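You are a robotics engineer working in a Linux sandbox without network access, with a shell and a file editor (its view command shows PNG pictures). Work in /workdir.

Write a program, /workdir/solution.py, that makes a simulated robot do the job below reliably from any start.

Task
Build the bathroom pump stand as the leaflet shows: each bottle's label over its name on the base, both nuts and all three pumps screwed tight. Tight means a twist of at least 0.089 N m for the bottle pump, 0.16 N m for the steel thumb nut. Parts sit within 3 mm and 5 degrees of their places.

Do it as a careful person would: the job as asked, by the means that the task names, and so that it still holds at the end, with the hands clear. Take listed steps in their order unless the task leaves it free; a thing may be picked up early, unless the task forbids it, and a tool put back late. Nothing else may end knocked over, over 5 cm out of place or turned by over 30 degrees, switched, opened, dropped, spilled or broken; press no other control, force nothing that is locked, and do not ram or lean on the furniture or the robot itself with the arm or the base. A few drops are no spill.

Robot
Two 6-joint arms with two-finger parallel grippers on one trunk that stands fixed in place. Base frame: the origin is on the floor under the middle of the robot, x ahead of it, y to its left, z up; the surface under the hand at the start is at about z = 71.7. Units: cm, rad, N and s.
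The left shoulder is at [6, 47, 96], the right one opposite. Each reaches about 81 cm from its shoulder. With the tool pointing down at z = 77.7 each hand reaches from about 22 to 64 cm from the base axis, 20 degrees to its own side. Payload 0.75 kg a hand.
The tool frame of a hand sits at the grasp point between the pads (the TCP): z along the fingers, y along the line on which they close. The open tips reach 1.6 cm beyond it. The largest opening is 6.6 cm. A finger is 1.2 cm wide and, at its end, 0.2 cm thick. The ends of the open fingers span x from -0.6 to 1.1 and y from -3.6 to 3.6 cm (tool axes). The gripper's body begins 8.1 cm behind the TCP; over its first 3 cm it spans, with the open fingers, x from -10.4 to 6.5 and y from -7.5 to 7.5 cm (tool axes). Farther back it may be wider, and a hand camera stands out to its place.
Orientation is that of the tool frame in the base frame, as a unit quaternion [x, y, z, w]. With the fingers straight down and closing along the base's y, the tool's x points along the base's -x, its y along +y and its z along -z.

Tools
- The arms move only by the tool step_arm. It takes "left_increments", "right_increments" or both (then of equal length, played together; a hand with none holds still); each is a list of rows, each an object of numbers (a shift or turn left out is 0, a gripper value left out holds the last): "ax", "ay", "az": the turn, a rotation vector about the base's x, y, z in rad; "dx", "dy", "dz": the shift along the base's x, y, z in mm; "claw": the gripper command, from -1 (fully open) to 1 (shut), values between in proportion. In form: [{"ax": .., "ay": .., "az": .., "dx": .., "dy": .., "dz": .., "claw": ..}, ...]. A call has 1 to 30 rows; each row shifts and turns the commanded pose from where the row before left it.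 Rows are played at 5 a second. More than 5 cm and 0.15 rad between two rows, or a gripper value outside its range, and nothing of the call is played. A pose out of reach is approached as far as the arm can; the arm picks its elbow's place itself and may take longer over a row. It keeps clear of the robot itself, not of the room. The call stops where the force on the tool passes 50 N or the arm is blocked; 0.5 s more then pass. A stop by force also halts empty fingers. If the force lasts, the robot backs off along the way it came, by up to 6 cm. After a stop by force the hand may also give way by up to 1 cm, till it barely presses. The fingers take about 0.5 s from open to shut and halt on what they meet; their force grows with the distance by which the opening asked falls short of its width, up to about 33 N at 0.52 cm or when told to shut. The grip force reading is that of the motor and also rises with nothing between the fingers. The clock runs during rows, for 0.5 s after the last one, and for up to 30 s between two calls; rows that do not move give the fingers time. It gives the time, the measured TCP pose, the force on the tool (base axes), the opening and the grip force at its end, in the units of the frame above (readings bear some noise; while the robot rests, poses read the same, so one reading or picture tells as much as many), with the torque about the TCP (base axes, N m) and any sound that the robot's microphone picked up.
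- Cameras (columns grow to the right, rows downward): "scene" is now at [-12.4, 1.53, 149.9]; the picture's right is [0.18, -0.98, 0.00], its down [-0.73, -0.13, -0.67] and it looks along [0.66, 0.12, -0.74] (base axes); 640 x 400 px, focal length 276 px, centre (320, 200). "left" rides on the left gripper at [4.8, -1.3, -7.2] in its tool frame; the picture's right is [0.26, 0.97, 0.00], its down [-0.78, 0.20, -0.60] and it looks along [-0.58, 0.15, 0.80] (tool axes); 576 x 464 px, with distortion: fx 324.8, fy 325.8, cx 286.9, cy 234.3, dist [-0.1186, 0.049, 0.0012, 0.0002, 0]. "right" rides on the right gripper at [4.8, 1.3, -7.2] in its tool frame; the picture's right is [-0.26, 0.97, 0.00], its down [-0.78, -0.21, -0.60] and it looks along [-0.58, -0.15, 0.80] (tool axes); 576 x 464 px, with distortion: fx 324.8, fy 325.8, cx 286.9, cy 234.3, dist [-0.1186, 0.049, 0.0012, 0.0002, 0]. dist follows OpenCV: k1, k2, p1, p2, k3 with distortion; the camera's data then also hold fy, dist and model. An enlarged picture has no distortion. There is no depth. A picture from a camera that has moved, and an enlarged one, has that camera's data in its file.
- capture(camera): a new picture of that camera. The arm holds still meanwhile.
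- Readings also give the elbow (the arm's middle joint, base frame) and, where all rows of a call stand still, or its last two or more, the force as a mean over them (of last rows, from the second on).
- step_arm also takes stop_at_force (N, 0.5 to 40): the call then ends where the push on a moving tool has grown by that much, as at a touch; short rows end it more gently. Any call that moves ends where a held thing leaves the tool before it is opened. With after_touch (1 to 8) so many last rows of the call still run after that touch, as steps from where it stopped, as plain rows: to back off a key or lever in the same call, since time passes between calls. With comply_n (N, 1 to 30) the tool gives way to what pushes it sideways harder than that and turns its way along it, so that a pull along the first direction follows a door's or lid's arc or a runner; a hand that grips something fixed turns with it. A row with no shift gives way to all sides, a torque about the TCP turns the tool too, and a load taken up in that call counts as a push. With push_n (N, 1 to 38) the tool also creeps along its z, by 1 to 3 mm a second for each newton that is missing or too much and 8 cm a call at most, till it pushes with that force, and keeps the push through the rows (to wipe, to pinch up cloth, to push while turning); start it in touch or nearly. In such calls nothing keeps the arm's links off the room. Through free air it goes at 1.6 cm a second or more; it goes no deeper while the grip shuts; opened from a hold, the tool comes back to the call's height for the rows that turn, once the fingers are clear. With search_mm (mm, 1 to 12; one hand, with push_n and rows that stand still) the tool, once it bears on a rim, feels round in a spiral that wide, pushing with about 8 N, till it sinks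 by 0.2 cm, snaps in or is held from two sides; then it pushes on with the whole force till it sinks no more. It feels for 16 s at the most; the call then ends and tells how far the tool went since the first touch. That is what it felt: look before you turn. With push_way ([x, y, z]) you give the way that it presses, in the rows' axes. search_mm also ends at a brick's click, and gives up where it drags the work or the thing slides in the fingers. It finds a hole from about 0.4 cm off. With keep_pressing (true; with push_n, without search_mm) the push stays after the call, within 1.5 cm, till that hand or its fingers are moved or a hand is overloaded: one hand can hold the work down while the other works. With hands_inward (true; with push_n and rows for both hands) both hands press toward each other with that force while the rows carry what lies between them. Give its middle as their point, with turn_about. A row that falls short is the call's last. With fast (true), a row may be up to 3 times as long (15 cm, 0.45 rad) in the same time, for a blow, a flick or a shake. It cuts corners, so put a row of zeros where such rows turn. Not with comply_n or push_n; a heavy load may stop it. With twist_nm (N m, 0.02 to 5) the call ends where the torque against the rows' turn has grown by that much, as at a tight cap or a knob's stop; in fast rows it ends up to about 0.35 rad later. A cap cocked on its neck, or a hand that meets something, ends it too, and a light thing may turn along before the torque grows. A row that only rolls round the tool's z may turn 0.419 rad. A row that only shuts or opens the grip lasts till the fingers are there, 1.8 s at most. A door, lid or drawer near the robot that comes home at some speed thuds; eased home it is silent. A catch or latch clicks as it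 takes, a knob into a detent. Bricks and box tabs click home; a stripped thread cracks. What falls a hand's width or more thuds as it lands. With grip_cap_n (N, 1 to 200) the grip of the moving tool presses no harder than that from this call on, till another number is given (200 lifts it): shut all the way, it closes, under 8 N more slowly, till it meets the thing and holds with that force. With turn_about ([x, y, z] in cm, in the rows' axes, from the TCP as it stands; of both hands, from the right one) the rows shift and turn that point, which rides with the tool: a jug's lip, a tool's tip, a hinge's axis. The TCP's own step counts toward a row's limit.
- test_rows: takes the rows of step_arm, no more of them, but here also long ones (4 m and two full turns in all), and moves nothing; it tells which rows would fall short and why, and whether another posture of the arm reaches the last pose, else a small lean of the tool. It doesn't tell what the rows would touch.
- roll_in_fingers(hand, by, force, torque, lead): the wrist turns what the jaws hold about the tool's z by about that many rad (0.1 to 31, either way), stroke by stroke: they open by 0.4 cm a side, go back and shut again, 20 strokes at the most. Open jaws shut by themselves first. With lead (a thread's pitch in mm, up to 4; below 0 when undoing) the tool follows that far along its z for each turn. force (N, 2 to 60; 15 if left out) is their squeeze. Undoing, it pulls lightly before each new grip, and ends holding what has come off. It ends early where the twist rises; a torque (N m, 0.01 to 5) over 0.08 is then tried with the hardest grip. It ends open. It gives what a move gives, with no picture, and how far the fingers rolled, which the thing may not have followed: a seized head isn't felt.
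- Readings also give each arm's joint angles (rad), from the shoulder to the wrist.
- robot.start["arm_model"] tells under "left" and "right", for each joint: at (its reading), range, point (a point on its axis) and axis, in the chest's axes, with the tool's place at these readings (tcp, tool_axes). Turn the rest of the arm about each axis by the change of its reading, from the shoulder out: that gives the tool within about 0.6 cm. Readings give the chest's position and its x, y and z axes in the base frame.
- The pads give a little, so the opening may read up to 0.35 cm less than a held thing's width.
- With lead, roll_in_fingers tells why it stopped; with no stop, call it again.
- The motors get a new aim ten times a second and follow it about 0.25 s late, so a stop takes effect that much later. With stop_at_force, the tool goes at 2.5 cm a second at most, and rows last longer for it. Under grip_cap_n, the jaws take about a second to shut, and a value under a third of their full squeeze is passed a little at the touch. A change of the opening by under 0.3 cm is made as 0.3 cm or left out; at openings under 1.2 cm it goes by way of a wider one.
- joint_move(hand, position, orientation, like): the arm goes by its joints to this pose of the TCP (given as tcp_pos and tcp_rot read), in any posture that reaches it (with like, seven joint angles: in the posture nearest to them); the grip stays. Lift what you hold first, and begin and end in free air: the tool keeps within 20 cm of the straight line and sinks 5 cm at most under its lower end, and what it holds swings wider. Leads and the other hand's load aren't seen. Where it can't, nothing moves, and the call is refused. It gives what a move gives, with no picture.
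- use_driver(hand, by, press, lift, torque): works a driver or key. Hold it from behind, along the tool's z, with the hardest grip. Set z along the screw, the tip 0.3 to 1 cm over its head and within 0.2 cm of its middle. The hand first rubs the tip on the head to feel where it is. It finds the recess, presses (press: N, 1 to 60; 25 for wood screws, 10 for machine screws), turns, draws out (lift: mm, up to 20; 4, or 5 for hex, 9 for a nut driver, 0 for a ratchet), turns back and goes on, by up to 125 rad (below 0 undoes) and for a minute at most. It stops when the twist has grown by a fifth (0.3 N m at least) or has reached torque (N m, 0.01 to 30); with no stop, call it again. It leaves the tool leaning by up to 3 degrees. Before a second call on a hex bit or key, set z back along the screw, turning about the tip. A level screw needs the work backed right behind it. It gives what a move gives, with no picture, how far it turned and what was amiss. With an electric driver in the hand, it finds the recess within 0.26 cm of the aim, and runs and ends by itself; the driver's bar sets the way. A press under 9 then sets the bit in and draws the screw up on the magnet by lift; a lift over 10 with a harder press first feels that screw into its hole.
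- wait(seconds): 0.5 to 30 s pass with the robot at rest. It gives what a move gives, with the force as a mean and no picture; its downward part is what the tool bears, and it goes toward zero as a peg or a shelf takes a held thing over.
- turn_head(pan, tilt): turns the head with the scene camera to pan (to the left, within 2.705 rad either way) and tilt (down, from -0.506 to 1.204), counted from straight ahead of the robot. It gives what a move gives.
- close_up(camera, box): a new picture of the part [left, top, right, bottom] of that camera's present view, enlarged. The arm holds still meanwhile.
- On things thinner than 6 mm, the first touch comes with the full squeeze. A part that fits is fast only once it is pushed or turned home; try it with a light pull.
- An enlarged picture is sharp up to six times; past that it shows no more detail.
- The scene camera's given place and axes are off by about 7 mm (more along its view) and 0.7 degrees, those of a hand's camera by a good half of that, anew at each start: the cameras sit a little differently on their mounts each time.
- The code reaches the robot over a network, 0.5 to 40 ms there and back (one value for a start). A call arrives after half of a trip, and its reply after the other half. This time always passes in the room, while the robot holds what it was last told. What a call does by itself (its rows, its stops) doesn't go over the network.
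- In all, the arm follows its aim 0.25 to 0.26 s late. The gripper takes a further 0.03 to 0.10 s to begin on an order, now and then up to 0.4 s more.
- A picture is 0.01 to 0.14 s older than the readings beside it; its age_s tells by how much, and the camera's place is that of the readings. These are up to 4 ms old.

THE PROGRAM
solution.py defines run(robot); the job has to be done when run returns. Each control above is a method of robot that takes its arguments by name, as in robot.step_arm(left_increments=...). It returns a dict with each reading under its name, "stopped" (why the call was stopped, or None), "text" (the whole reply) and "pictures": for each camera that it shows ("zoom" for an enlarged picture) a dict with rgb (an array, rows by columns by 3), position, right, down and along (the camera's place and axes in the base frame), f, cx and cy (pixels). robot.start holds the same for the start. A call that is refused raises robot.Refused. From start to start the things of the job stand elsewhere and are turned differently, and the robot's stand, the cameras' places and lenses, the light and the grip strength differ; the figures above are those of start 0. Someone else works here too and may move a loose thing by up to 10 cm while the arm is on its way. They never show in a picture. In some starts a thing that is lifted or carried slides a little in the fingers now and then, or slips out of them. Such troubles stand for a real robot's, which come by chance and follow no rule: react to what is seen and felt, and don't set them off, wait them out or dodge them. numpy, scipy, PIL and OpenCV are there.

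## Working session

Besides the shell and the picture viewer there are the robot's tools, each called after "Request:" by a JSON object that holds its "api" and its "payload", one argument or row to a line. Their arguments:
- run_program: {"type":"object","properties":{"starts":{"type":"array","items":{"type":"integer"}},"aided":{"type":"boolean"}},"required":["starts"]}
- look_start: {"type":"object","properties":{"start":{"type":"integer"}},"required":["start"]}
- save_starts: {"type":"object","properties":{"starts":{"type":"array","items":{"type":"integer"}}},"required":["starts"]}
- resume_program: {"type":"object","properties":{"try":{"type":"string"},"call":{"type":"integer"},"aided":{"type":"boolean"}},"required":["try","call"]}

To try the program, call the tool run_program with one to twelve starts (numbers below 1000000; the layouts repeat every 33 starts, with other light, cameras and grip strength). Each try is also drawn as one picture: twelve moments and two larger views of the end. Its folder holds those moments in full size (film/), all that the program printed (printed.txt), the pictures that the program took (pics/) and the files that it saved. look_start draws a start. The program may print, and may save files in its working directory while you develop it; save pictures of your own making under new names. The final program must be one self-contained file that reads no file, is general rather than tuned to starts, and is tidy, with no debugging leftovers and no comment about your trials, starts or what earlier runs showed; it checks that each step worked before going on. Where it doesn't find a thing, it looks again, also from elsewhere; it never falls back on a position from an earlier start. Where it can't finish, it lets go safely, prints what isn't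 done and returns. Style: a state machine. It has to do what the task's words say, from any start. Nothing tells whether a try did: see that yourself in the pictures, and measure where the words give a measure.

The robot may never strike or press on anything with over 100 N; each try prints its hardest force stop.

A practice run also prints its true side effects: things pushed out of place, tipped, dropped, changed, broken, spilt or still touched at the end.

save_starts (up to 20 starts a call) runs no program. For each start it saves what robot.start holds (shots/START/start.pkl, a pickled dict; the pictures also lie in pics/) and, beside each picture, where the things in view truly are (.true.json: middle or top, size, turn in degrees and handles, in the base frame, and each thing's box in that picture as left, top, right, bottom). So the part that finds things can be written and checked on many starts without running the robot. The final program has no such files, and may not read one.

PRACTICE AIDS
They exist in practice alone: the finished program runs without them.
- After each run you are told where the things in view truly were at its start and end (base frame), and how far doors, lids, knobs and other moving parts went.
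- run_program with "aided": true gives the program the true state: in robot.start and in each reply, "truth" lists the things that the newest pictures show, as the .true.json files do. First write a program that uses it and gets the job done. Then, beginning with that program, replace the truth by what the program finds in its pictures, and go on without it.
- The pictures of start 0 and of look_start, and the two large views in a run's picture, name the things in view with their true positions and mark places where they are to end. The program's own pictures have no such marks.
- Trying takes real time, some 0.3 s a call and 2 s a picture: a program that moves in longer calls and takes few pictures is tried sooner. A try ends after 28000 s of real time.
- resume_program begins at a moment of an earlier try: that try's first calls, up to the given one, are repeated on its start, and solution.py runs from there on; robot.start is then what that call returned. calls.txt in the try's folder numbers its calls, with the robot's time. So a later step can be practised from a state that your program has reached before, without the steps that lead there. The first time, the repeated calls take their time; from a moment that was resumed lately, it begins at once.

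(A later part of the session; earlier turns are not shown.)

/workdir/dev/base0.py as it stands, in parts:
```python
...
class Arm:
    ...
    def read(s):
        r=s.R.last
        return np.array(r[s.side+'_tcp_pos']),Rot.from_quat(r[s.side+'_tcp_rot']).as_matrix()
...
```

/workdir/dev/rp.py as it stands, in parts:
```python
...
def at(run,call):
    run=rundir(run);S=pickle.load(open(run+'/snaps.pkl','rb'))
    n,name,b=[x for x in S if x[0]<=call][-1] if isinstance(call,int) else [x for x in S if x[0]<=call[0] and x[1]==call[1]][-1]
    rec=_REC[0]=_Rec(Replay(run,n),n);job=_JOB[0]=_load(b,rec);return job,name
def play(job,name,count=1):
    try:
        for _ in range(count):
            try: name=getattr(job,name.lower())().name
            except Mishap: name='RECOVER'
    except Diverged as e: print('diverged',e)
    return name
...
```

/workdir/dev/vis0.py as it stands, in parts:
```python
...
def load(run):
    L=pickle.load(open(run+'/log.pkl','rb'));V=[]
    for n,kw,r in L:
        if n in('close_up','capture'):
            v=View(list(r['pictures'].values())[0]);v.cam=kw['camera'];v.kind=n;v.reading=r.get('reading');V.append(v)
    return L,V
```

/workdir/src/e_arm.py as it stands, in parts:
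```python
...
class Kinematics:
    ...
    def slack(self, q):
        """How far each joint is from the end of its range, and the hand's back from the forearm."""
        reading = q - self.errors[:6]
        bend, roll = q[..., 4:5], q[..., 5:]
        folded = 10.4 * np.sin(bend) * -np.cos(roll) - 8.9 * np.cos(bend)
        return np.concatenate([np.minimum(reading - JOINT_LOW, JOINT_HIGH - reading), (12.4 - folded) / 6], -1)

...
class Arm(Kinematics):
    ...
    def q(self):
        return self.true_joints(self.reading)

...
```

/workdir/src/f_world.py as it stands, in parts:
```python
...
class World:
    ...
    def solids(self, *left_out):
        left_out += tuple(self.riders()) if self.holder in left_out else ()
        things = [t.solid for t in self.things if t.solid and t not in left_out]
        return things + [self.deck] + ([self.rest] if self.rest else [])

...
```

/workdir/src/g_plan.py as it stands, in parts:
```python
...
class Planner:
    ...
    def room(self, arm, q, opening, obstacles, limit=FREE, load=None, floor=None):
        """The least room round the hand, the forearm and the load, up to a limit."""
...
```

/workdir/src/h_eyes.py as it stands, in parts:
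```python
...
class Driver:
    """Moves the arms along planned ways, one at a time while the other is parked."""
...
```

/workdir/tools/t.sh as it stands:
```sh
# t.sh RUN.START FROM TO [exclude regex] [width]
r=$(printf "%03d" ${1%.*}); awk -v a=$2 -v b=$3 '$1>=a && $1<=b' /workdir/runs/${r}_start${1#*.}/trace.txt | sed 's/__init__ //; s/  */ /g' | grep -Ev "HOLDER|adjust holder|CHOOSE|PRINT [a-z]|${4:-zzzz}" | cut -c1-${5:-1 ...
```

View /workdir/runs/070_start477/film.png

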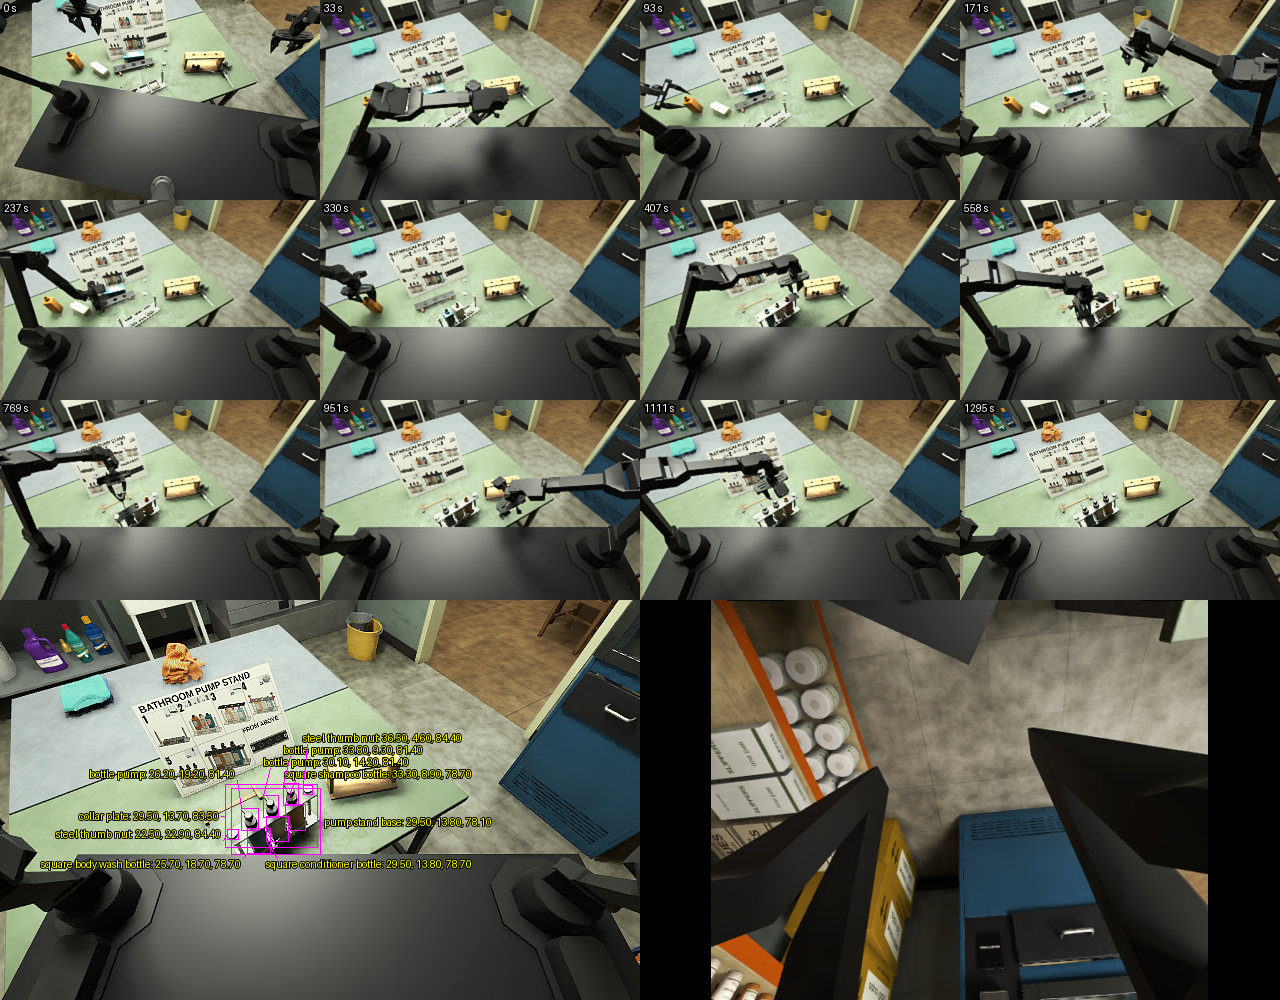

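```bash
cd /workdir && sh tools/t.sh 70.475 590 680 "steer\|twist" | cut -c1-220 | head -70
```

```text
 594 675 fit<fitted> q0.68 n638 d[0.01 0.01 0.00|0.0 0.0 -0.1] 
 594 675 fit<see_stand> q0.72 n173 d[0.06 -0.08 0.01|0.0 0.0 0.1] 
 594 675 see_stand (32.50,3.43,72.52 y-93.2 t0.0) ERR[ 0.2 -0.07 0.12] y-93 t0 drift[ 0.04 -0.08 0. ] 0.05 
 594 675 fit<_fit_mounted> NUT q0.95 n134 d[-0.04 -0.05 0.01|-0.3 -0.7 0.0] 
 594 675 fit<_fit_mounted> NUT q0.95 n134 d[-0.04 -0.05 0.03|-0.3 -0.7 0.0] 
 594 675 fit<_fit_mounted> NUT q0.94 n134 d[-0.04 -0.04 -0.28|-0.2 -0.7 0.0] 
 594 675 fit<_fit_mounted> NUT q0.67 n134 d[0.02 0.05 -0.34|0.1 -0.1 0.0] 
 594 675 fit<_fit_mounted> NUT q0.95 n134 d[-0.04 -0.05 0.01|-0.3 -0.7 0.0] 
 594 675 fit_mounted nut1 (-11.55,-0.03,12.52 y-6.3 t0.8) TRUE z12.5 y146 t0 
 594 675 REVIEW nut1
 600 675 fit<fitted> q0.74 n639 d[-0.03 -0.01 0.00|0.0 -0.0 -0.0] 
 600 675 find leaflet(67,3) holder(46,-22) base(32,4) pump0(37,-17) pump1(44,-30) pump2(50,-20) 
 600 675 find leaflet(67,3) holder(46,-22) base(32,4) pump0(37,-17) pump1(44,-30) pump2(50,-20) 
 600 675 route pump0 r w3.0 t32 o1.4 c2.6 @37,-17 -> r w3.0 t60 o1.4 c2.5 slot-6 
 600 675 GRASP pump0
 604 686 fit<adjust> PUMP q0.81 n137 d[-0.02 -0.00 0.01|-0.0 0.2 0.1] 
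 604 686 adjust pump0 True (37.41,-17.43,74.01 y176.5 t89.8) ERR[ 0.16 -0.01 0.17] y-94 t90 
 605 688 steer 0 steps, miss d[-0.08 0.05 0.07|-0.2 -0.3 0.2] 
 607 690 steer 1 steps, miss d[-0.07 0.02 -0.03|-0.3 0.1 1.3] 
 608 691 set_opening right 0.0 -> 2.96 grip33.0 
 609 693 CARRY pump0
 610 693 fit<fitted> PUMP q0.76 n90 d[0.05 -0.06 0.21|0.1 -0.3 -0.2] 
 611 693 fit<_fit_swing> PUMP q0.79 n19 d[-0.15 -0.09 -0.04|0.0 0.1 0.0] 
 611 693 fit<_fit_swing> PUMP q0.80 n20 d[-0.19 -0.10 -0.02|-0.1 -1.5 -0.3] 
 611 693 fit<_fit_swing> PUMP q0.85 n20 d[-0.10 -0.09 -0.06|0.1 1.7 0.4] 
 611 693 see_load (39.13,-22.86,79.10 y176.1 t90.3) ERR[ 0.18 -0.06 0.38] y-96 t90 open2.96 
 611 693 !! CARRY pump0 Mishap('the arm finds no free way') @ _travel<travel<carry
 611 693 RECOVER pump0
 617 693 fit<fitted> q0.75 n643 d[-0.01 0.00 0.00|-0.0 -0.0 0.0] 
 617 693 find leaflet(67,3) holder(46,-22) base(32,4) pump0(39,-23) pump1(44,-30) pump2(50,-20) 
 617 693 find leaflet(67,3) holder(46,-22) base(32,4) pump0(39,-23) pump1(44,-30) pump2(50,-20) 
 617 693 CARRY pump0
 618 693 fit<fitted> PUMP q0.74 n90 d[-0.00 -0.02 0.08|0.1 -0.3 -0.0] 
 619 693 fit<_fit_swing> PUMP q0.84 n19 d[-0.18 -0.06 -0.06|0.0 0.3 0.1] 
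 619 693 fit<_fit_swing> PUMP q0.89 n19 d[-0.22 -0.06 -0.04|-0.1 -1.2 -0.2] 
 619 693 fit<_fit_swing> PUMP q0.78 n18 d[-0.13 -0.05 -0.08|0.1 1.9 0.4] 
 619 693 see_load (39.13,-22.88,79.18 y176.1 t90.6) ERR[ 0.18 -0.08 0.47] y-96 t90 open2.96 
 619 693 route pump0 held bold - -> r w3.0 t61 o1.4 c3.6 slot-6 
 619 693 !! CARRY pump0 Mishap('the arm finds no free way') @ _travel<travel<carry
 619 693 RECOVER pump0
 625 693 fit<fitted> q0.76 n643 d[0.00 -0.00 0.00|-0.0 -0.0 -0.0] 
 625 693 find leaflet(67,3) holder(46,-22) base(32,4) pump0(39,-23) pump1(44,-30) pump2(50,-20) 
 625 693 find leaflet(67,3) holder(46,-22) base(32,4) pump0(39,-23) pump1(44,-30) pump2(50,-20) 
 625 693 CARRY pump0
 626 693 fit<fitted> PUMP q0.76 n90 d[0.00 -0.00 0.00|0.1 -0.1 0.0] 
 627 693 fit<_fit_swing> PUMP q0.84 n19 d[-0.18 -0.06 -0.06|0.0 0.4 0.1] 
 627 693 fit<_fit_swing> PUMP q0.84 n19 d[-0.22 -0.07 -0.04|-0.1 -1.2 -0.2] 
 627 693 fit<_fit_swing> PUMP q0.89 n18 d[-0.13 -0.05 -0.09|0.1 2.0 0.4] 
 627 693 see_load (39.13,-22.88,79.19 y176.1 t90.8) ERR[ 0.18 -0.08 0.48] y-96 t90 open2.96 
 627 693 route pump0 held aside bold None cpu7
 627 693 route pump0 held aside bold None cpu7
 627 693 !! CARRY pump0 Mishap('there is no place for the pump') @ _replan<carry
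 627 693 RECOVER pump0
 627 693 PUT_BACK pump0
 629 716 RELEASE pump0
 632 719 EXAMINE pump0
 636 723 fit<_locate> q0.78 n196 d[-0.07 -0.07 -0.40|0.1 1.2 0.3] 
 636 723 fit<_locate> PUMP q0.75 n311 d[-0.01 0.00 0.00|2.1 -0.1 -0.0] 
 636 723 find leaflet(67,3) holder(46,-22) base(32,4) pump0(37,-18) pump1(44,-30) pump2(50,-20) 
 636 723 find leaflet(67,3) holder(46,-22) base(32,4) pump0(37,-18) pump1(44,-30) pump2(50,-20) 
 636 723 examine pump0 (37.47,-17.63,73.93 y175.1 t89.6) ERR[ 0.2 -0.07 -0.05] y-95 t90 w0.00 frontTrue 
 636 723 route pump0 r w3.0 t45 o2.2 c3.7 @37,-18 -> r w3.0 t45 o2.2 c1.8 slot-6 
 636 723 GRASP pump0
 639 729 fit<adjust> PUMP q0.77 n97 d[-0.02 0.05 0.02|0.2 -0.2 0.4] 
 639 729 adjust pump0 True (37.45,-17.58,73.95 y175.5 t89.8) ERR[ 0.19 -0. -0.02] y-95 t90 
 641 732 steer 1 steps, miss d[0.07 0.04 -0.04|-0.3 -0.3 0.9] 
 644 735 steer 2 steps, miss d[0.02 -0.00 0.05|-0.4 -0.5 0.0] 
 645 736 set_opening right 0.0 -> 2.92 grip32.9 
 646 740 CARRY pump0
 647 740 fit<fitted> PUMP q0.81 n93 d[-0.17 0.02 0.20|-0.1 0.3 -0.5] 
```

```bash
cd /workdir && sh tools/t.sh 70.435 722 775 "steer\|twist" | cut -c1-220 | head -40; sed -n '245,312p' src/i_job.py
```

```text
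 723 751 steer 2 steps, miss d[-0.03 0.03 -0.08|0.2 -0.2 -0.1] 
 723 751 TURN pump1
 724 753 set_opening left 0.0 -> 2.95 grip20.0 
 725 754 press miss d[0.03 -0.02 0.39|-0.1 -0.1 0.0] F[-11.1, 14.8, 2.9] 
 726 755 twist 1.20 torque 0.18 z85.78 
 727 756 twist 1.20 torque 0.17 z85.72 
 728 757 twist 0.80 torque 0.15 z85.67 
 728 757 screw 3.20 False total 7.3 tight False idle 0.126 
 733 761 fit<fitted> q0.72 n587 d[0.07 -0.01 0.00|0.0 0.0 -0.3] 
 733 761 fit<see_stand> q0.41 n217 d[0.09 -0.10 -0.00|-0.0 -0.0 -0.2] 
 733 761 see_stand (41.26,-3.99,72.50 y-86.2 t0.0) ERR[0.06 0.31 0. ] y-87 t0 drift[0. 0. 0.] 0.00 
 733 761 fit<_fit_mounted> PUMP_BODY q0.36 n167 d[-0.04 -0.09 0.08|-0.5 0.6 -0.0] 
 733 761 fit<_fit_mounted> PUMP_BODY q0.38 n168 d[-0.07 -0.04 0.38|0.2 0.5 -0.0] 
 733 761 fit<_fit_mounted> PUMP_BODY q0.37 n167 d[-0.04 -0.09 -0.29|-0.5 0.3 -0.0] 
 733 761 fit<_fit_mounted> PUMP_BODY q0.23 n168 d[-0.07 -0.12 0.10|0.3 -0.8 -0.0] 
 733 761 fit<_fit_mounted> PUMP_BODY q0.38 n169 d[-0.18 0.00 -0.06|0.3 -0.8 0.0] 
 733 761 fit<_fit_mounted> PUMP_BODY q0.22 n170 d[0.05 0.03 -0.14|0.9 -0.2 0.0] 
 733 761 fit<_fit_mounted> PUMP_BODY q0.30 n168 d[0.07 0.06 -0.10|-0.3 1.0 -0.0] 
 733 761 fit<_fit_mounted> PUMP_BODY q0.28 n172 d[0.05 -0.00 0.05|1.9 0.1 0.0] 
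 733 761 fit<_fit_mounted> PUMP_BODY q0.17 n172 d[-0.05 0.02 -0.06|0.2 -0.2 -0.0] 
 733 761 fit<_fit_mounted> PUMP_BODY q0.18 n171 d[0.02 -0.03 0.09|-1.3 0.2 0.0] 
 733 761 fit<_fit_mounted> PUMP_BODY q0.19 n170 d[-0.03 -0.05 0.02|-0.7 -0.6 -0.0] 
 733 761 fit<_fit_mounted> PUMP q0.38 n192 d[-0.05 -0.01 0.05|-0.2 0.0 -0.1] 
 733 761 fit_mounted pump1 None TRUE z13.3 y-43 t0 
 733 761 !! TURN pump1 Mishap('the pump has left its thread') @ turn
 733 761 RECOVER pump1
 734 766 REVIEW pump1
 742 766 fit<fitted> q0.76 n585 d[-0.02 0.00 0.00|0.0 0.0 0.0] 
 742 766 find leaflet(75,13) holder(58,-33) base(41,-4) pump0(52,-45) pump1(41,2) pump2(46,-42) 
 742 766 find leaflet(75,13) holder(58,-33) base(41,-4) pump0(52,-45) pump1(41,2) pump2(46,-42) 
 742 766 EXAMINE pump1
 746 772 fit<_fit_mounted> PUMP_BODY q0.63 n171 d[-0.04 -0.08 -0.02|0.2 1.2 -0.0] 
 746 772 fit<_fit_mounted> PUMP_BODY q0.61 n171 d[0.05 -0.02 0.26|1.2 0.6 0.0] 
 746 772 fit<_fit_mounted> PUMP_BODY q0.62 n170 d[0.05 -0.01 -0.46|1.2 0.3 -0.0] 
 746 772 fit<_fit_mounted> PUMP_BODY q0.44 n170 d[0.07 0.02 -0.29|0.0 2.0 -0.0] 
 746 772 fit<_fit_mounted> PUMP_BODY q0.35 n168 d[0.19 -0.08 -0.38|0.5 0.5 -0.0] 
 746 772 fit<_fit_mounted> PUMP_BODY q0.40 n171 d[-0.02 -0.03 -0.13|-0.3 -1.4 -0.0] 
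 746 772 fit<_fit_mounted> PUMP_BODY q0.35 n170 d[-0.03 0.06 0.05|-0.9 -1.1 -0.0] 
 746 772 fit<_fit_mounted> PUMP_BODY q0.27 n172 d[-0.04 0.02 0.08|-0.4 -0.6 -0.0] 
 746 772 fit<_fit_mounted> PUMP_BODY q0.36 n173 d[-0.10 -0.06 0.30|-0.3 0.8 -0.0] 
    def grasp(self):
        thing, (arm, grasp, _, _, opening, empty_way, loaded_way, _) = self.thing, self.pick
        self.driver.get_clear(arm)
        arm.set_opening(opening)
        self.driver.travel(arm, arm.solve(pose(empty_way[-1]) @ thing.pose @ grasp.tool))
        view = self.eyes.hand(arm, thing.solid.points)
        if not self.eyes.adjust(thing, [view], (0.25, 0.25, 0.06, 0.015, 0.015, 0.03)):
            self.tries[State.GRASP, thing] += 1
            if self.tries[State.GRASP, thing] % 3:
                thing.doubt()
                raise Mishap(f"the {thing.name} isn't where it was")
        if thing is self.world.holder and self.world.holder_home is None:
            self.world.holder_home = thing.pose
        thing.moves += 1
        for other in [t for t in self.world.loose if t.solid.gap(thing.solid, 1.5) < 1.5]:
            other.examined = False
        self.driver.reach(arm, thing.pose @ grasp.tool, empty_way)
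        self._take_hold()
        height = arm.tool[2, 3] + loaded_way[-1][2]
        self.driver.pass_through(arm, arm.tool, loaded_way)
        stuck = self.world.on_stand(thing.pose) and arm.tool[2, 3] < height - 1.2
        if stuck:
            self.place = self.pick._replace(where=thing.pose)
        return State.SET_DOWN if stuck else State.CARRY

    def _take_hold(self):
        thing, arm, grasp = self.thing, self.pick.arm, self.pick.grasp
        held = grasp._replace(tool=inv(thing.pose) @ arm.tool)
        arm.set_opening(0, grip_cap_n=200)
        if not -0.45 < arm.opening - grasp.width < 0.25 or arm.opening < 0.08:
            arm.set_opening(self.pick.opening)
            raise Mishap(f"the fingers didn't close on the {thing.name}")
        arm.load = Load(thing, held, self.world.body(thing), thing.pose)

    def _replan(self, arm):
        """Looks at the load, and plans its place anew if it sits otherwise than planned; tells if it did."""
        self.eyes.see_load(arm)
        if self.place and norm(difference(arm.load.grasp.tool, self.place.grasp.tool) * (1, 1, 1, 5, 5, 5)) < 0.6:
            return False
        route = (self.planner.route(self.thing, arm, self.aside, bold=True)
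                 or self.planner.route(self.thing, arm, anywhere, bold=True))
        if not route:
            raise Mishap(f"there is no place for the {self.thing.name}")
        self.place = route[1]
        return True

    def carry(self):
        arm = self.pick.arm
        self._replan(arm)
        where, way = self.place.where, self.place.loaded_way
        for grasp in (arm.load.grasp, self.place.grasp):
            q = arm.solve(pose(way[-1]) @ where @ grasp.tool)
            if q is not None:
                break
        self.driver.travel(arm, q)
        if self._replan(arm):
            return State.CARRY
        return State.SET_DOWN if self.place.slot is None or self.thing is self.world.holder else State.SEAT

    def set_down(self):
        arm, where, leeway = self.place.arm, self.place.where, LEEWAYS["holder"]
        held = inv(arm.load.grasp.tool)
        self.driver.pass_through(arm, where @ inv(held), self.place.loaded_way[:1])
        arm.steer(held, shift(z=0.5) @ where, leeway, 0.4, 3)
        if arm.press(held, shift(z=-0.1) @ where, leeway)[2, 3] > where[2, 3] + 0.6:
            raise Mishap(f"the {self.thing.name} doesn't reach the table")
        return State.RELEASE
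```

```bash
cd /workdir && sed -n '1,215p' src/g_plan.py
```

```text
# ---------------------------------------------------------------------------------------------
# Planning grasps and ways
# ---------------------------------------------------------------------------------------------

FREE, TIGHT = 2.0, 0.15
PARK = np.array([-0.9, -0.6, 2.05, 0.0, 1.7, 0.0])
TIP_CORNERS = np.c_[box_corners((-0.15, -0.65, 1.0), (0.87, 0.65, 1.6)), np.ones(8)]
PALM_CORNERS = np.c_[PALM.corners, np.ones(32)]
# The play that the joints need for aiming a part at the stand.
STAND_PLAY = np.array([0.05, 0.07, 0.15, 0.05, 0.05, 0.08, 0.03])
# How far a thing is lifted straight up to come free of the stand.
DRAW = {"bottle": 3.0, "plate": 3.2, "nut": 1.6, "pump": 11.3, "holder": 0.8}

# A grasp: the tool's pose in the thing's frame, the width between the pads, and if it suits the stand.
Grasp = collections.namedtuple("Grasp", "tool width cost mounts", defaults=(0.0, True))
Load = collections.namedtuple("Load", "thing grasp body origin")
# A visit takes or leaves a thing at a pose. Its two ways are shifts that lead out to free air.
Visit = collections.namedtuple("Visit", "arm grasp where slot opening empty_way loaded_way cost")


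def pinches(point, width, depth, closings, leans, cost=0.0, pad=PAD_X, cant=0.0):
    """Grasps round a point, closing across the thing's z and leaning about the line of closing."""
    return [Grasp(pose(point) @ turn_z(2 * PI * k / closings) @ turn_x(cant) @ turn_y(PI + lean)
                  @ shift(-pad, 0, -depth), width, cost + 0.8 * abs(lean) + 12 * abs(cant))
            for k in range(closings) for lean in sorted({s * rad(a) for a in leans for s in (-1, 1)})]


@functools.lru_cache(None)
def grasps_of(name):
    """The grasps of a kind of thing in which the fingers touch it with their pads alone."""
    if name == "bottle":
        found = (pinches((0, 0, 10.2), 2 * BOTTLE_HALF, 0.7, 4, (0, 20, 45, 65, 90))
                 + pinches((0, 0, 12.6), 2 * NECK_RADIUS, 1.0, 24, (0, 20, 40, 55), 0.6))
        found += [grasp._replace(mounts=False) for z, cost in ((6, 1), (2.5, 2))
                  for grasp in pinches((0, 0, z), 2 * BOTTLE_HALF, 0.7, 4, (45, 65, 90, 115, 135), cost)]
    elif name == "plate":
        found = [grasp for x in (0, -3.1, 3.1, -6, 6, -9, 9, -11.5, 11.5) for cant in (0, -0.13, 0.13, -0.26, 0.26)
                 for grasp in pinches((x, 0, 0.25), 4.8, 1.1 - 1.4 * abs(cant), 2, (0, 15, 30, 42),
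                                      0.4 * abs(x) + max(abs(x) - 6, 0), cant=cant)]
        found += [grasp for x in (0, -3.1, 3.1) for grasp in pinches((x, 0, 0.4), 4.8, 1.37, 2, (0,), 4 + abs(x))]
        found += [grasp._replace(mounts=False) for x in (-10, 10)
                  for grasp in pinches((x, 0, 0.25), 5.55, 1.05, 4, (0, 15, 25), 8) if abs(grasp.tool[0, 1]) > 0.5]
    elif name == "holder":
        found = [grasp for x in (0, -2, 2, -4, 4) for cant in (0, -0.15, 0.15)
                 for grasp in pinches((x, 0, 10.3), 5.0, 0.7 - 2.5 * abs(cant), 2, (0, 15, 30, 45),
                                      0.6 * abs(x), cant=cant)]
        found += [grasp for x in (-10.65, 10.65) for grasp in pinches((x, 0, 5), 5.0, 0.7, 2, (60, 90, 120), 2)
                  if grasp.tool[0, 2] * x < 0]
    elif name == "base":
        found = [grasp for x in (0, -1, 1, -2, 2)
                 for grasp in pinches((x, 0, 1.7), 5.4, 0.9, 2, (0, 5, 10, 20), 0.3 * abs(x))]
        found += [grasp for x in (-POST_X, POST_X) for grasp in pinches((x, 0, 10.8), 1.18, 1.0, 24, (0, 20, 35))]
    elif name == "nut":
        found = (pinches((0, 0, 0.9), 2 * NUT_RADIUS, 1.0, 24, (0,), pad=0)
                 + pinches((0, 0, 0.95), 2 * NUT_RADIUS, 1.1, 24, (20, 40, 55), 0.3)
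                 + pinches((0, 0, 0.95), 2 * NUT_RADIUS, 1.25, 24, (47,), 4))
        found += [grasp._replace(mounts=False) for grasp in pinches((0, 0, 0.6), 2 * NUT_RADIUS, 1.2, 12, (140, 180))]
    else:
        found = pinches((0, 0, 0.8), 2 * COLLAR_RADIUS, 1.0, 24, (105, 120, 140), -1)
        for z, width, cost in ((-1.25, 1.12, 1), (-4.5, 0.44, 3), (-8, 0.44, 4)):
            found += pinches((0, 0, z), width, 1.0, 24, (40, 65, 90, 115, 140), cost)
        found += [Grasp(turn @ shift(1.15, 0, 0.8) @ turn_y(-PI / 2) @ turn_z(s * PI / 2) @ shift(-PAD_X, 0, -1.2),
                        COLLAR_TOP, 3.5) for turn in turned(EYE, 2 * PI, PI / 12) for s in (-1, 1)]
        found = [grasp._replace(mounts=False) for grasp in found]
        found += pinches((0, 0, 0.8), 2 * COLLAR_RADIUS, 1.0, 24, (30, 45, 60, 75, 90), -0.4)
    body = KINDS[name].shape.solid
    return [g for g in found if fingers_solid(round(g.width + 0.5, 1)).at(g.tool).gap(body, 0.3) > 0.12]


class Planner:
    def __init__(self, arms, world):
        self.arms, self.world, self.mishaps = arms, world, []

    def room(self, arm, q, opening, obstacles, limit=FREE, load=None, floor=None):
        """The least room round the hand, the forearm and the load, up to a limit."""
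        parts = list(zip(arm.parts(q, opening), (0, 0.6, 0.8)))
        if load:
            parts.append((load.body.at(arm.forward(q) @ inv(load.grasp.tool)), 0))
        for part, margin in parts:
            height = part.low[2] - margin - (self.world.table if floor is None else floor)
            limit = min(limit, height if height < TIGHT else max(1, height - 1))
            for obstacle in obstacles:
                limit = min(limit, part.gap(obstacle, max(limit, 0) + margin + 0.01) - margin)
        return limit

    def _walk(self, arm, tool, offsets, opening, obstacles, floor, least, carried):
        """Yields for one shift of the hand after another its room, and if all is free there, till it is barred."""
        joints = arm.inverse(np.array([pose(offset) @ tool for offset in offsets]))
        for offset, q, usable in zip(offsets, joints, arm.passable(joints) & (arm.slack(joints).min(1) > least - 0.12)):
            room = free = self.room(arm, q, opening, obstacles, floor=floor) if usable else -np.inf
            if room < least:
                return
            if carried:
                solid = carried[0].at(pose(offset))
                gaps = np.array([solid.gap(obstacle, FREE) for obstacle in obstacles])
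                if (gaps < carried[1]).any():
                    return
                free = min(room, gaps.min(), solid.low[2] - floor - 1)
            yield room, free >= FREE

    def way_out(self, arm, tool, opening, obstacles, floor, least=TIGHT, lift=0.0, carried=None):
        """The shifts that lead the hand up by lift and on to free air, with their cost; or None.

        carried is the solid in the hand, with the gap that it has to keep from each obstacle.
        """
        setting = opening, obstacles, floor, least
        rise = spaced((0, 0, 0), UP * lift, 0.4 if lift < 1 else 1.2)
        rooms = [room for room, _ in self._walk(arm, tool, rise, *setting, carried if lift < 1 else None)]
        if len(rooms) < len(rise):
            return None
        back, home = -tool[:3, 2], unit((arm.shoulder - tool[:3, 3]) * (1, 1, 0))
        directions = [(0, UP), (0.3, back)] if carried else [(0, back), (0.3, UP)]
        directions.append((0.5, unit(UP + 0.5 * home)))
        if carried or least < 0:
            level = [turn_z(angle)[:3, :3] @ home for angle in rad([0, 30, -30, 60, -60, 90, -90, 135, -135, 180])]
            directions += [(0.8, way) for way in level] + [(1.0, unit(way + 0.7 * UP)) for way in level]
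        best = None
        for extra, direction in directions:
            offsets = rise[-1] + np.outer((0.5, 1, 1.6, 2.3, *np.arange(3, 24, 1.3)), direction)
            tightest = min(rooms)
            for offset, (room, free) in zip(offsets, self._walk(arm, tool, offsets, *setting, carried)):
                tightest = min(tightest, room)
                cost = extra + 3 * max(0, 1 - tightest) ** 2 + 0.02 * norm(offset)
                if best and cost > best[1] - 0.1:
                    break
                if free:
                    best = ([rise[-1], offset] if lift else [offset]), cost
                    break
        return best

    def visit(self, arm, thing, grasp, where, slot=None, bold=False):
        """How the arm gets to and from the thing at this pose, or None. Bold, it may nudge small parts."""
        tool, solid = where @ grasp.tool, self.world.body(thing).at(where)
        small = [t for t in self.world.nuts + self.world.pumps if bold and t.slot is None]
        others, floor = self.world.solids(thing, *small), min(self.world.table, solid.low[2])
        q, least = arm.inverse(tool), 0 if bold else TIGHT
        openings = [min(FULL_OPENING, grasp.width + play) for play in (2.2, 1.4, 0.8)]
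        rooms = [self.room(arm, q, opening, others + [solid], floor=floor) for opening in openings]
        opening = openings[int(np.argmax(rooms))]
        empty = max(rooms) >= least and self.way_out(arm, tool, opening, others + [solid], floor, least)
        if not empty:
            return None
        if thing is self.world.base:
            return Visit(arm, grasp, where, slot, opening, empty[0], [], empty[1])
        if self.world.on_stand(where):
            lifts, gaps = [DRAW[thing.kind.name]], 0.6
        else:
            lifts, gaps = [0.8, 0], np.array([solid.gap(other, 0.5) for other in others]) - (0.3 if bold else 0.06)
        for extra, lift in enumerate(lifts):
            loaded = self.way_out(arm, tool, grasp.width, others, floor, least, lift, (solid, gaps))
            if loaded:
                return Visit(arm, grasp, where, slot, opening, empty[0], loaded[0], empty[1] + loaded[1] + extra)
        return None

    def strains(self, poses, grasps, lift, bold=False):
        """For each pose, and each grasp by each arm, the strain of being there and a little above."""
        tools, widths, costs, mounts = (np.array(column) for column in zip(*grasps))
        result = np.full((len(poses), len(self.arms), len(grasps)), np.inf)
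        for row, where in zip(result, poses):
            placed = where @ tools
            tips = (placed[:, 2] @ TIP_CORNERS.T).min(1) - np.abs(placed[:, 2, 1]) * widths / 2
            fits = np.minimum(tips, (placed[:, 2] @ PALM_CORNERS.T).min(1) - 0.6) > self.world.table - 0.1
            play = STAND_PLAY if self.world.on_stand(where) else -0.015 if bold else 0.03
            if self.world.on_stand(where):
                fits &= mounts
            both = np.array([placed[fits], shift(z=lift) @ placed[fits]])
            for cells, arm in zip(row, self.arms):
                cells[fits] = arm.strain(arm.inverse(both), play).max(0) + costs[fits] + self._distrust(arm, both[0])
        return result.reshape(len(poses), -1)

    def _distrust(self, arm, tools):
        """A cost for tool poses like those in which this arm has had more than one mishap."""
        apart = [norm((tools - visit.where @ visit.grasp.tool) * (1, 1, 1, 0.1), axis=(1, 2))
                 for visit in self.mishaps if visit.arm is arm]
        return 1.5 * np.maximum(np.exp(-np.square(apart)).sum(0) - 1, 0)

    def can_take(self, thing):
        grasps = grasps_of(thing.kind.name)
        strains = self.strains([thing.pose], grasps, 0.8)[0]
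        hands = list(itertools.product(self.arms, grasps))
        easiest = [hands[k] for k in strains.argsort() if strains[k] < 20]
        return any(self.visit(arm, thing, grasp, thing.pose) for arm, grasp in easiest)

    def blockers(self, thing):
        """The loose things that have to go before this one can be taken, the nearest first."""
        movable = self.world.loose + [self.world.holder]
        gaps = {t: thing.solid.gap(t.solid, 18) for t in movable if t.solid and t is not thing}
        result = sorted((t for t in gaps if gaps[t] < 18), key=lambda t: (t is not self.world.holder, -gaps[t]))
        for spared in [None] + result:
            with self.world.supposing(gone=[t for t in result if t is not spared]):
                free = self.can_take(thing)
            if free:
                result = [t for t in result if t is not spared]
            elif spared is None:
                return []
        return sorted(result, key=gaps.get)

    def route(self, thing, bearer=None, aside=None, bold=False):
        """The first two visits of the easiest way to bring a thing to its slot, or None.

        It may be put down and taken anew twice on its way. bearer is the arm that already holds
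        it. With aside it first has to go to a place on the table that this function accepts.
        """
        grasps = grasps_of(thing.kind.name) + ([bearer.load.grasp] if bearer else [])
        stops = functools.partial(Stops, self, thing, grasps, bold)
        slots, extra = self.world.slots(thing)
        origin = stops([thing.pose], [0], 0.8)
        goal = stops([self.world.base.pose @ slot for slot in slots], extra, DRAW[thing.kind.name] + 1, slots)
        if bearer:
            origin.begin_in(bearer)
        visits = None if aside else cheapest_visits([origin, goal])
        if visits or not (bearer or bold or self.can_take(thing)):
            return visits
```

```bash
cd /workdir && cat dev/rp.py | head -80
```

```text
# offline replay helpers: job,name=at('028_start0',call); play(job,name,nstates)
exec(open('/workdir/dev/lib.py').read())
exec(compile(open('/workdir/dev/trace.py').read(),'/workdir/dev/trace.py','exec'))
_ECHO[0]=True
def rundir(r): return glob.glob(f'/workdir/runs/{r}')[0] if '_start' in r else '/workdir/runs/%03d_start%s'%(int(r.split('.')[0]),r.split('.')[1])
def picture(run,n,name):
    return cv2.imread(f'{run}/pics/{n:03d}_{name}.png')[...,::-1].copy()
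class Diverged(BaseException): pass
class Replay:
    class Refused(Exception): pass
    def __init__(s,run,n):
        s.run=run;s.start,L=pickle.load(open(run+'/log.pkl','rb'));s.all=L;s.L=[x for x in L if x[0]>n or (x[0]==n and isinstance(x[3],str))]
        s.picno={};k=0
        for x in L:
            if not isinstance(x[3],str) and x[3]['pictures']: k+=1;s.picno[x[0]]=k
    def reply(s,n):
        r=dict(next(x[3] for x in s.all if x[0]==n and not isinstance(x[3],str)));r['pictures']={k:dict(p,rgb=picture(s.run,PICNO(s,n),k)) for k,p in r['pictures'].items()};return r
    def __getattr__(s,name):
        def f(**kw):
            if not s.L or s.L[0][1]!=name: raise Diverged(name)
            n,_,k,r=s.L.pop(0)
            if isinstance(r,str): raise s.Refused(r)
            return s.reply(n)
        return f
def PICNO(s,n): return sorted({int(os.path.basename(f).split('_')[0]) for f in glob.glob(s.run+'/pics/*.png')}|{0})[s.picno[n]]
def at(run,call):
    run=rundir(run);S=pickle.load(open(run+'/snaps.pkl','rb'))
    n,name,b=[x for x in S if x[0]<=call][-1] if isinstance(call,int) else [x for x in S if x[0]<=call[0] and x[1]==call[1]][-1]
    rec=_REC[0]=_Rec(Replay(run,n),n);job=_JOB[0]=_load(b,rec);return job,name
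def play(job,name,count=1):
    try:
        for _ in range(count):
            try: name=getattr(job,name.lower())().name
            except Mishap: name='RECOVER'
    except Diverged as e: print('diverged',e)
    return name
FITS=[]
_hook(Fit,'__init__',lambda r,m,f,shape,guess,views,spread,reach=.5,others=(),*a,**k: FITS.append((f,shape,guess,views,others)))
def showfit(k,s=1,g=.7):
    f,shape,guess,views,others=FITS[k];ims=[]
    for v in views:
        im=gam(cv2.resize(np.clip(v.rgb[...,::-1],0,255).astype(np.uint8),None,fx=s,fy=s,interpolation=cv2.INTER_CUBIC),g);draw(v,shape,guess,im,s,(255,255,0),others);ims.append(draw(v,shape,f.pose,im,s,(255,0,255),others))
    return ims
def quiet(): _ECHO[0]=False;_G['_dump']=lambda j:0
Thing.caught=False;Thing.unexplored=1.0
def why(job,t,v=0):
    P,W=job.planner,job.world;G=grasps_of(t.kind.name);hands=list(itertools.product(P.arms,G));c=P.strains([t.pose],G,.8)[0];names={id(x.solid):x.name for x in W.things};names[id(W.deck)]='deck';names[id(W.rest)]='rest';C=collections.Counter();best=(-9,)
    for k in np.flatnonzero(np.isfinite(c)):
        A,g=hands[k];T=t.pose@g.tool;q=A.inverse(T);op=g.width+.8;fl=min(W.table,t.solid.low[2])
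        r=min([(p.gap(o,2)-m,n,names[id(o)]) for p,m,n in zip(A.parts(q,op),(0,.6,.8),'fpa') for o in W.solids()]+[(p.low[2]-m-fl,n,'table') for p,m,n in zip(A.parts(q,op),(0,.6,.8),'fpa')])
        if r[0]<TIGHT: k=r[1]+':'+r[2];best=max(best,(round(float(r[0]),2),)+r[1:])
        elif not P.way_out(A,T,op,W.solids(),fl): k='empty'
        elif not P.visit(A,t,g,t.pose): k='loaded'
        else: k='ok'
        C[k]+=1
        if v: print(A.side,g.width,g.tool[:3,3],T[:3,2],T[:3,0],k,round(r[0],2))
    return dict(C),best
Planner.mishaps=[]
```

```bash
cd /workdir && sed -n '215,400p' src/g_plan.py
```

```text
            return visits
        spots, extra = self.world.spots(thing, bearer.load.origin if bearer else thing.pose,
                                        bold and thing is self.world.holder)
        if not spots:
            return None
        table = stops(spots, extra, 3.0)
        if not aside:
            return cheapest_visits([origin, table, goal]) or cheapest_visits([origin, table, table, goal])
        for _ in range(40):
            visits = cheapest_visits([origin, table, goal]) or cheapest_visits([origin, table])
            if not visits or aside(visits[1].where):
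                return visits
            table.shun(visits[1].where)
        return None

    def awkwardness(self, where):
        """How badly a stand at this pose suits the arms: up to 0 all is well, from 1 on it should be moved.

        The plate needs room beside the robot's deck, and each thread an arm that reaches it from above.
        A stand that points at an arm and ends just out of its reach leaves no table for handing parts over.
        """
        wrists = put(where, [(x, 0, 16 + HAND_LENGTH) for x in (-POST_X, *self.world.pockets, POST_X)])
        reaches = np.array([norm(wrists - arm.shoulder, axis=1) for arm in self.arms])
        near = self.world.deck.high[0] + 2.3 - put(where, PLATE.solid.corners)[:, 0].min()
        far = (reaches.min(0).max() - 57.5) / 2.2
        in_the_way = max(min(3.2 - abs(reach.max() - 75.3), np.ptp(reach) - 20) for reach in reaches)
        return max(near, far, in_the_way)

    def slide(self):
        """The two visits that shift the empty base over free table to where it suits the arms better, or None.

        Held by its middle pocket it can go any way; held by a post it can only be drawn lengthwise.
        """
        base, others, steps = self.world.base, self.world.solids(self.world.base), range(-8, 9)
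        gaps, present = [base.solid.gap(other, 2.5) - 0.1 for other in others], self.awkwardness(base.pose)

        def berth(move):
            return base.pose @ shift(*move[:2]) @ turn_z(move[2] / POST_X)

        def is_free(move):
            solids = [BASE.solid.at(berth(share * move)) for share in (1, 0.75, 0.5, 0.25)]
            return all(solid.gap(other, 2.5) > gap for solid in solids for other, gap in zip(others, gaps))

        for by_post in (False, True):
            moves = np.array(list(itertools.product(steps, *([[0], [0]] if by_post else [steps, range(-6, 7, 2)]))))
            costs = norm(moves, axis=1) + [10 * (max(-0.5, self.awkwardness(berth(move))) - present) for move in moves]
            best = list(itertools.islice((k for k in costs.argsort() if costs[k] < -2 and is_free(moves[k])), 40))
            if best:
                grasps = [grasp for grasp in grasps_of("base") if (grasp.width < 2) == by_post]
                stops = functools.partial(Stops, self, base, grasps, False, lift=3.0)
                visits = cheapest_visits([stops([base.pose], [0]), stops(list(map(berth, moves[best])), costs[best])])
                if visits:
                    return visits
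        return None

    def escape(self, arm):
        """The shifts that lead from where the hand is to free air without getting tighter, or None."""
        tool, load = arm.tool, arm.load
        others = self.world.solids(load and load.thing)
        least = min(-0.1, self.room(arm, arm.q, arm.opening, others) - 0.2)
        lift, carried = 0, None
        if load:
            where = tool @ inv(load.grasp.tool)
            solid = load.body.at(where)
            carried = solid, np.array([solid.gap(other, 0.5) for other in others]) - 0.2
            if self.world.on_stand(where):
                seat = self.world.base.pose @ self.world.slots(load.thing)[0][0]
                lift = max(1, seat[2, 3] + DRAW[load.thing.kind.name] - where[2, 3])
        found = self.way_out(arm, tool, arm.opening, others, self.world.table, least, lift, carried)
        return found and found[0]

    def travel(self, arm, goal, margin=4.0):
        """Joint angles, from the arm's own to the goal, between which it can glide, or None."""
        obstacles, opening = self.world.solids(arm.load and arm.load.thing), arm.opening
        ends = [arm.q, goal]
        places = [arm.forward(q)[:3, 3] for q in ends]
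        rooms = [self.room(arm, q, opening, obstacles, margin, arm.load) - 0.4 for q in ends]

        def roomy(q):
            place = arm.forward(q)[:3, 3]
            need = min(margin, *(room + 0.12 * norm(place - end) for room, end in zip(rooms, places)))
            return self.room(arm, q, opening, obstacles, need, arm.load) >= need

        vias = [arm.solve(shift(z=z) @ arm.forward(q)) for q in ends for z in (4, 10)]
        for q, share in itertools.product(ends + [np.mean(ends, 0)], (0.2, 0.5, 1)):
            vias.append(q + share * (np.array([0, -0.45, 1.7, 0, 0, 0]) - q) * (0, 1, 1, 0, 0, 0))
        vias += [np.r_[q[0], -0.45, 1.7, 0, 1.5, q[5] / 2] for q in ends]
        scatter = np.random.default_rng(0).normal(scale=np.outer(np.linspace(0.05, 0.3, 90), (1, 1, 1, 2, 2, 2)))
        nodes, least = list(ends), np.minimum(arm.slack(arm.q), 0) - 0.05

        @functools.lru_cache(None)
        def open_between(a, b):
            path = arm.sweep(nodes[a], nodes[b], 2.0, 0.12)[:-1]
            return all((arm.slack(q) > least).all() and roomy(q) for k in (0, 2, 1, 3) for q in path[k::4])

        for batch in (vias, np.vstack([q + scatter for q in ends])):
            nodes += [q for q in batch if q is not None and (arm.slack(q) > 0).all() and roomy(q)]
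            scaled = np.array(nodes) * (1.5, 1.5, 1, 0.6, 0.6, 0.5)
            path = shortest_open_path(0.3 + norm(scaled[:, None] - scaled, axis=2), open_between)
            if path:
                return [nodes[k] for k in path]
        return None

    def stroke(self, thing, thread, turns, rise):
        """The best grip from above for one of these clockwise turns of a mounted thing, or None.

        Gives a visit, and the least and the most turn that the hand can make from it.
        """
        angles, options, opening = np.arange(-59, 60) * 0.1, [], thread.width + 1.4
        swings = np.array([nudged(thing.pose, np.r_[0, 0, 0, -angle * UP]) for angle in angles])
        for arm, closing, lean in itertools.product(self.arms, thread.closings, rad([0, -7, 7, -14, 14, -22, 22])):
            tool = shift(z=thread.height - 1) @ turn_z(closing) @ turn_y(PI + lean) @ shift(-PAD_X, 0, -1)
            joints = arm.inverse(swings @ tool)
            strain = np.maximum(arm.strain(joints), arm.strain(arm.inverse(shift(z=rise) @ swings @ tool)))
            if np.isfinite(strain[59]):
                barred = ~np.isfinite(strain) | ~(np.abs(joints - joints[59])[:, 5] < np.abs(angles) + 0.5)
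                span = [way * 0.1 * (np.argmax(np.r_[barred[59::way], True]) - 1) for way in (-1, 1)]
                for turn, angle in zip(turns, np.clip(turns, *span)):
                    cost = (25 * abs(lean) + abs(turn - angle) + 0.1 * abs(turn) + strain[59 + int(5 * angle)]
                            + 0.5 * norm(arm.q[:3] - joints[59, :3]))
                    if abs(angle) >= min(0.45, abs(turn)):
                        options.append((cost, arm, Grasp(tool, thread.width), angle, span))
        for _, arm, grasp, angle, span in sorted(options, key=lambda option: option[0])[:12]:
            ways = [self.way_out(arm, swings[k] @ grasp.tool, opening, obstacles, self.world.table)
                    for k, obstacles in ((59, self.world.solids()), (59 + int(10 * angle), self.world.solids(thing)))]
            if all(ways):
                return Visit(arm, grasp, thing.pose, thing.slot, opening, ways[0][0], [rise * UP], 0), span
        return None

    def viewpoint(self, arm, points, distance, others, wish, margin=3.0):
        """Joint angles from which the hand's camera sees these points well, or None.

        wish gives a cost for each direction toward the camera and each posture.
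        """
        middle = points.mean(0)
        sights = np.array([pose(middle) @ turn_z(azimuth) @ turn_y(PI + tilt) @ shift(z=-distance * farther)
                           for farther in (1, 1.3, 1.7) for tilt in rad([14, 30, 46, 60, 70])
                           for azimuth in np.arange(12) * PI / 6 + 6 * tilt])
        eyes = sights[:, :3, 3]
        rolls = np.array([roll @ turn_x(-0.31) @ inv(arm.camera_mount) for roll in turned(EYE, 2 * PI, PI / 8)])
        joints = arm.inverse(sights[:, None] @ rolls)
        moves = np.abs(joints - arm.q) @ (0.3, 0.3, 0.3, 0.15, 0.15, 0.12)
        costs = (0.5 * arm.strain(joints) + np.nan_to_num(moves + wish(unit(eyes - middle)[:, None], joints))
                 + 2.5 * (norm(eyes - middle, axis=1, keepdims=True) / distance - 1))
        obstacles, tested = self.world.solids(), set()
        for _ in range(600):
            row, column = np.unravel_index(costs.argmin(), costs.shape)
            if costs[row, column] > 30:
                break
            if row not in tested:
                tested.add(row)
                hidden = np.any([solid.hides(points, eyes[row]) for solid in others], 0).mean()
                costs[row] += 6 * hidden if hidden < 0.85 else np.inf
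            elif self.room(arm, joints[row, column], arm.opening, obstacles, margin) < margin:
                costs[row, column] = np.inf
            else:
                return joints[row, column]
        return None


class Stops:
    """Poses at which a thing may be taken or left, with a cost for each pose (row) and each hand (column).

    A hand is an arm with a grasp. The costs begin as guesses and are put right as visits are tried.
    """

    def __init__(self, planner, thing, grasps, bold, poses, extra, lift, slots=None):
        self.planner, self.thing, self.bold, self.poses, self.slots = planner, thing, bold, np.array(poses), slots
        self.hands, self.visits = list(itertools.product(planner.arms, grasps)), {}
        self.sides = np.array([arm.sign for arm, _ in self.hands])
        self.costs = planner.strains(poses, grasps, lift, bold) + np.c_[extra]

    def begin_in(self, bearer):
        self.costs[0] = [0 if arm is bearer and grasp is bearer.load.grasp else np.inf for arm, grasp in self.hands]
        self.visits[0, self.costs.argmin()] = None

    def try_visit(self, row, column):
        """Plans one visit. If it is hard, that arm's other visits to the same spot of table get dearer."""
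        arm, grasp = self.hands[column]
        visit = self.planner.visit(arm, self.thing, grasp, self.poses[row], self.slots and self.slots[row], self.bold)
        self.visits[row, column] = visit
        self.costs[row, column] += 0.7 * visit.cost - 0.5 if visit else np.inf
        near = norm(self.poses[:, :2, 3] - self.poses[row, :2, 3], axis=1) < 3
        if not (self.slots or near.all()):
            self.costs[np.ix_(near, self.sides == arm.sign)] += 0.04 * min(visit.cost, 2) if visit else 0.08
```

```bash
cd /workdir && cat > dev/r_475.py <<'EOF'
exec(open('/workdir/dev/rp.py').read())
import sys
for run,call in (('70.475',609),('69.431',766)):
    job,name=at(run,(call,'CARRY'))
    P,W=job.planner,job.world
    orig=Planner.travel
    def tr(self,arm,goal,margin=4.0):
        r=orig(self,arm,goal,margin)
        obst=W.solids(arm.load and arm.load.thing)
        print('travel',arm.side,arm.q.round(2),goal.round(2),margin,[round(self.room(arm,q,arm.opening,obst,margin,arm.load),2) for q in (arm.q,goal)],arm.slack(arm.q).round(2),arm.slack(goal).round(2),r and len(r))
        return r
    Planner.travel=tr
    o2=Driver._travel
    def t2(self,arm,q):
        print('goal',q);return o2(self,arm,q)
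    Driver._travel=t2
    play(job,name,1)
    Planner.travel=orig;Driver._travel=o2
EOF
python3 dev/r_475.py 2>&1 | cut -c1-260 | grep -v "fit<"
```

```text
 609      0 CARRY pump0
 611      0  see_load (39.13,-22.86,79.10 y176.1 t90.3) ERR[ 0.18 -0.06  0.38] y-96 t90 open2.96 
goal [ 1.4   0.72  0.98 -1.07  1.18  1.48]
travel right [ 0.8   0.33  2.29 -1.4   0.28 -0.93] [ 1.4   0.72  0.98 -1.07  1.18  1.48] 4.0 [np.float64(2.68), np.float64(2.55)] [1.09 0.86 0.51 1.37 0.06 2.02 3.78] [0.49 0.47 0.59 1.71 0.94 1.47 2.78] None
travel right [ 0.8   0.33  2.29 -1.4   0.28 -0.93] [ 1.4   0.72  0.98 -1.07  1.18  1.48] 1.8 [1.8, 1.8] [1.09 0.86 0.51 1.37 0.06 2.02 3.78] [0.49 0.47 0.59 1.71 0.94 1.47 2.78] None
 611      0 !! CARRY pump0 Mishap('the arm finds no free way') @ _travel<t2<travel<carry
 766      0 CARRY pump0
 768      0  see_load (32.46,-44.31,76.61 y-62.0 t90.7) ERR[-0.12 -0.01  0.27] y28 t90 open2.94 
goal [0.48 0.82 1.43 0.25 1.39 0.35]
travel right [ 0.46  0.3   2.59 -1.36  0.52 -0.29] [0.48 0.82 1.43 0.25 1.39 0.35] 4.0 [np.float64(2.03), np.float64(1.79)] [1.47 0.9  0.21 1.54 0.3  2.68 4.18] [1.45 0.38 1.03 2.45 0.73 2.58 3.93] None
travel right [ 0.46  0.3   2.59 -1.36  0.52 -0.29] [0.48 0.82 1.43 0.25 1.39 0.35] 1.8 [1.8, np.float64(1.79)] [1.47 0.9  0.21 1.54 0.3  2.68 4.18] [1.45 0.38 1.03 2.45 0.73 2.58 3.93] None
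 768      0 !! CARRY pump0 Mishap('the arm finds no free way') @ _travel<t2<travel<carry
```

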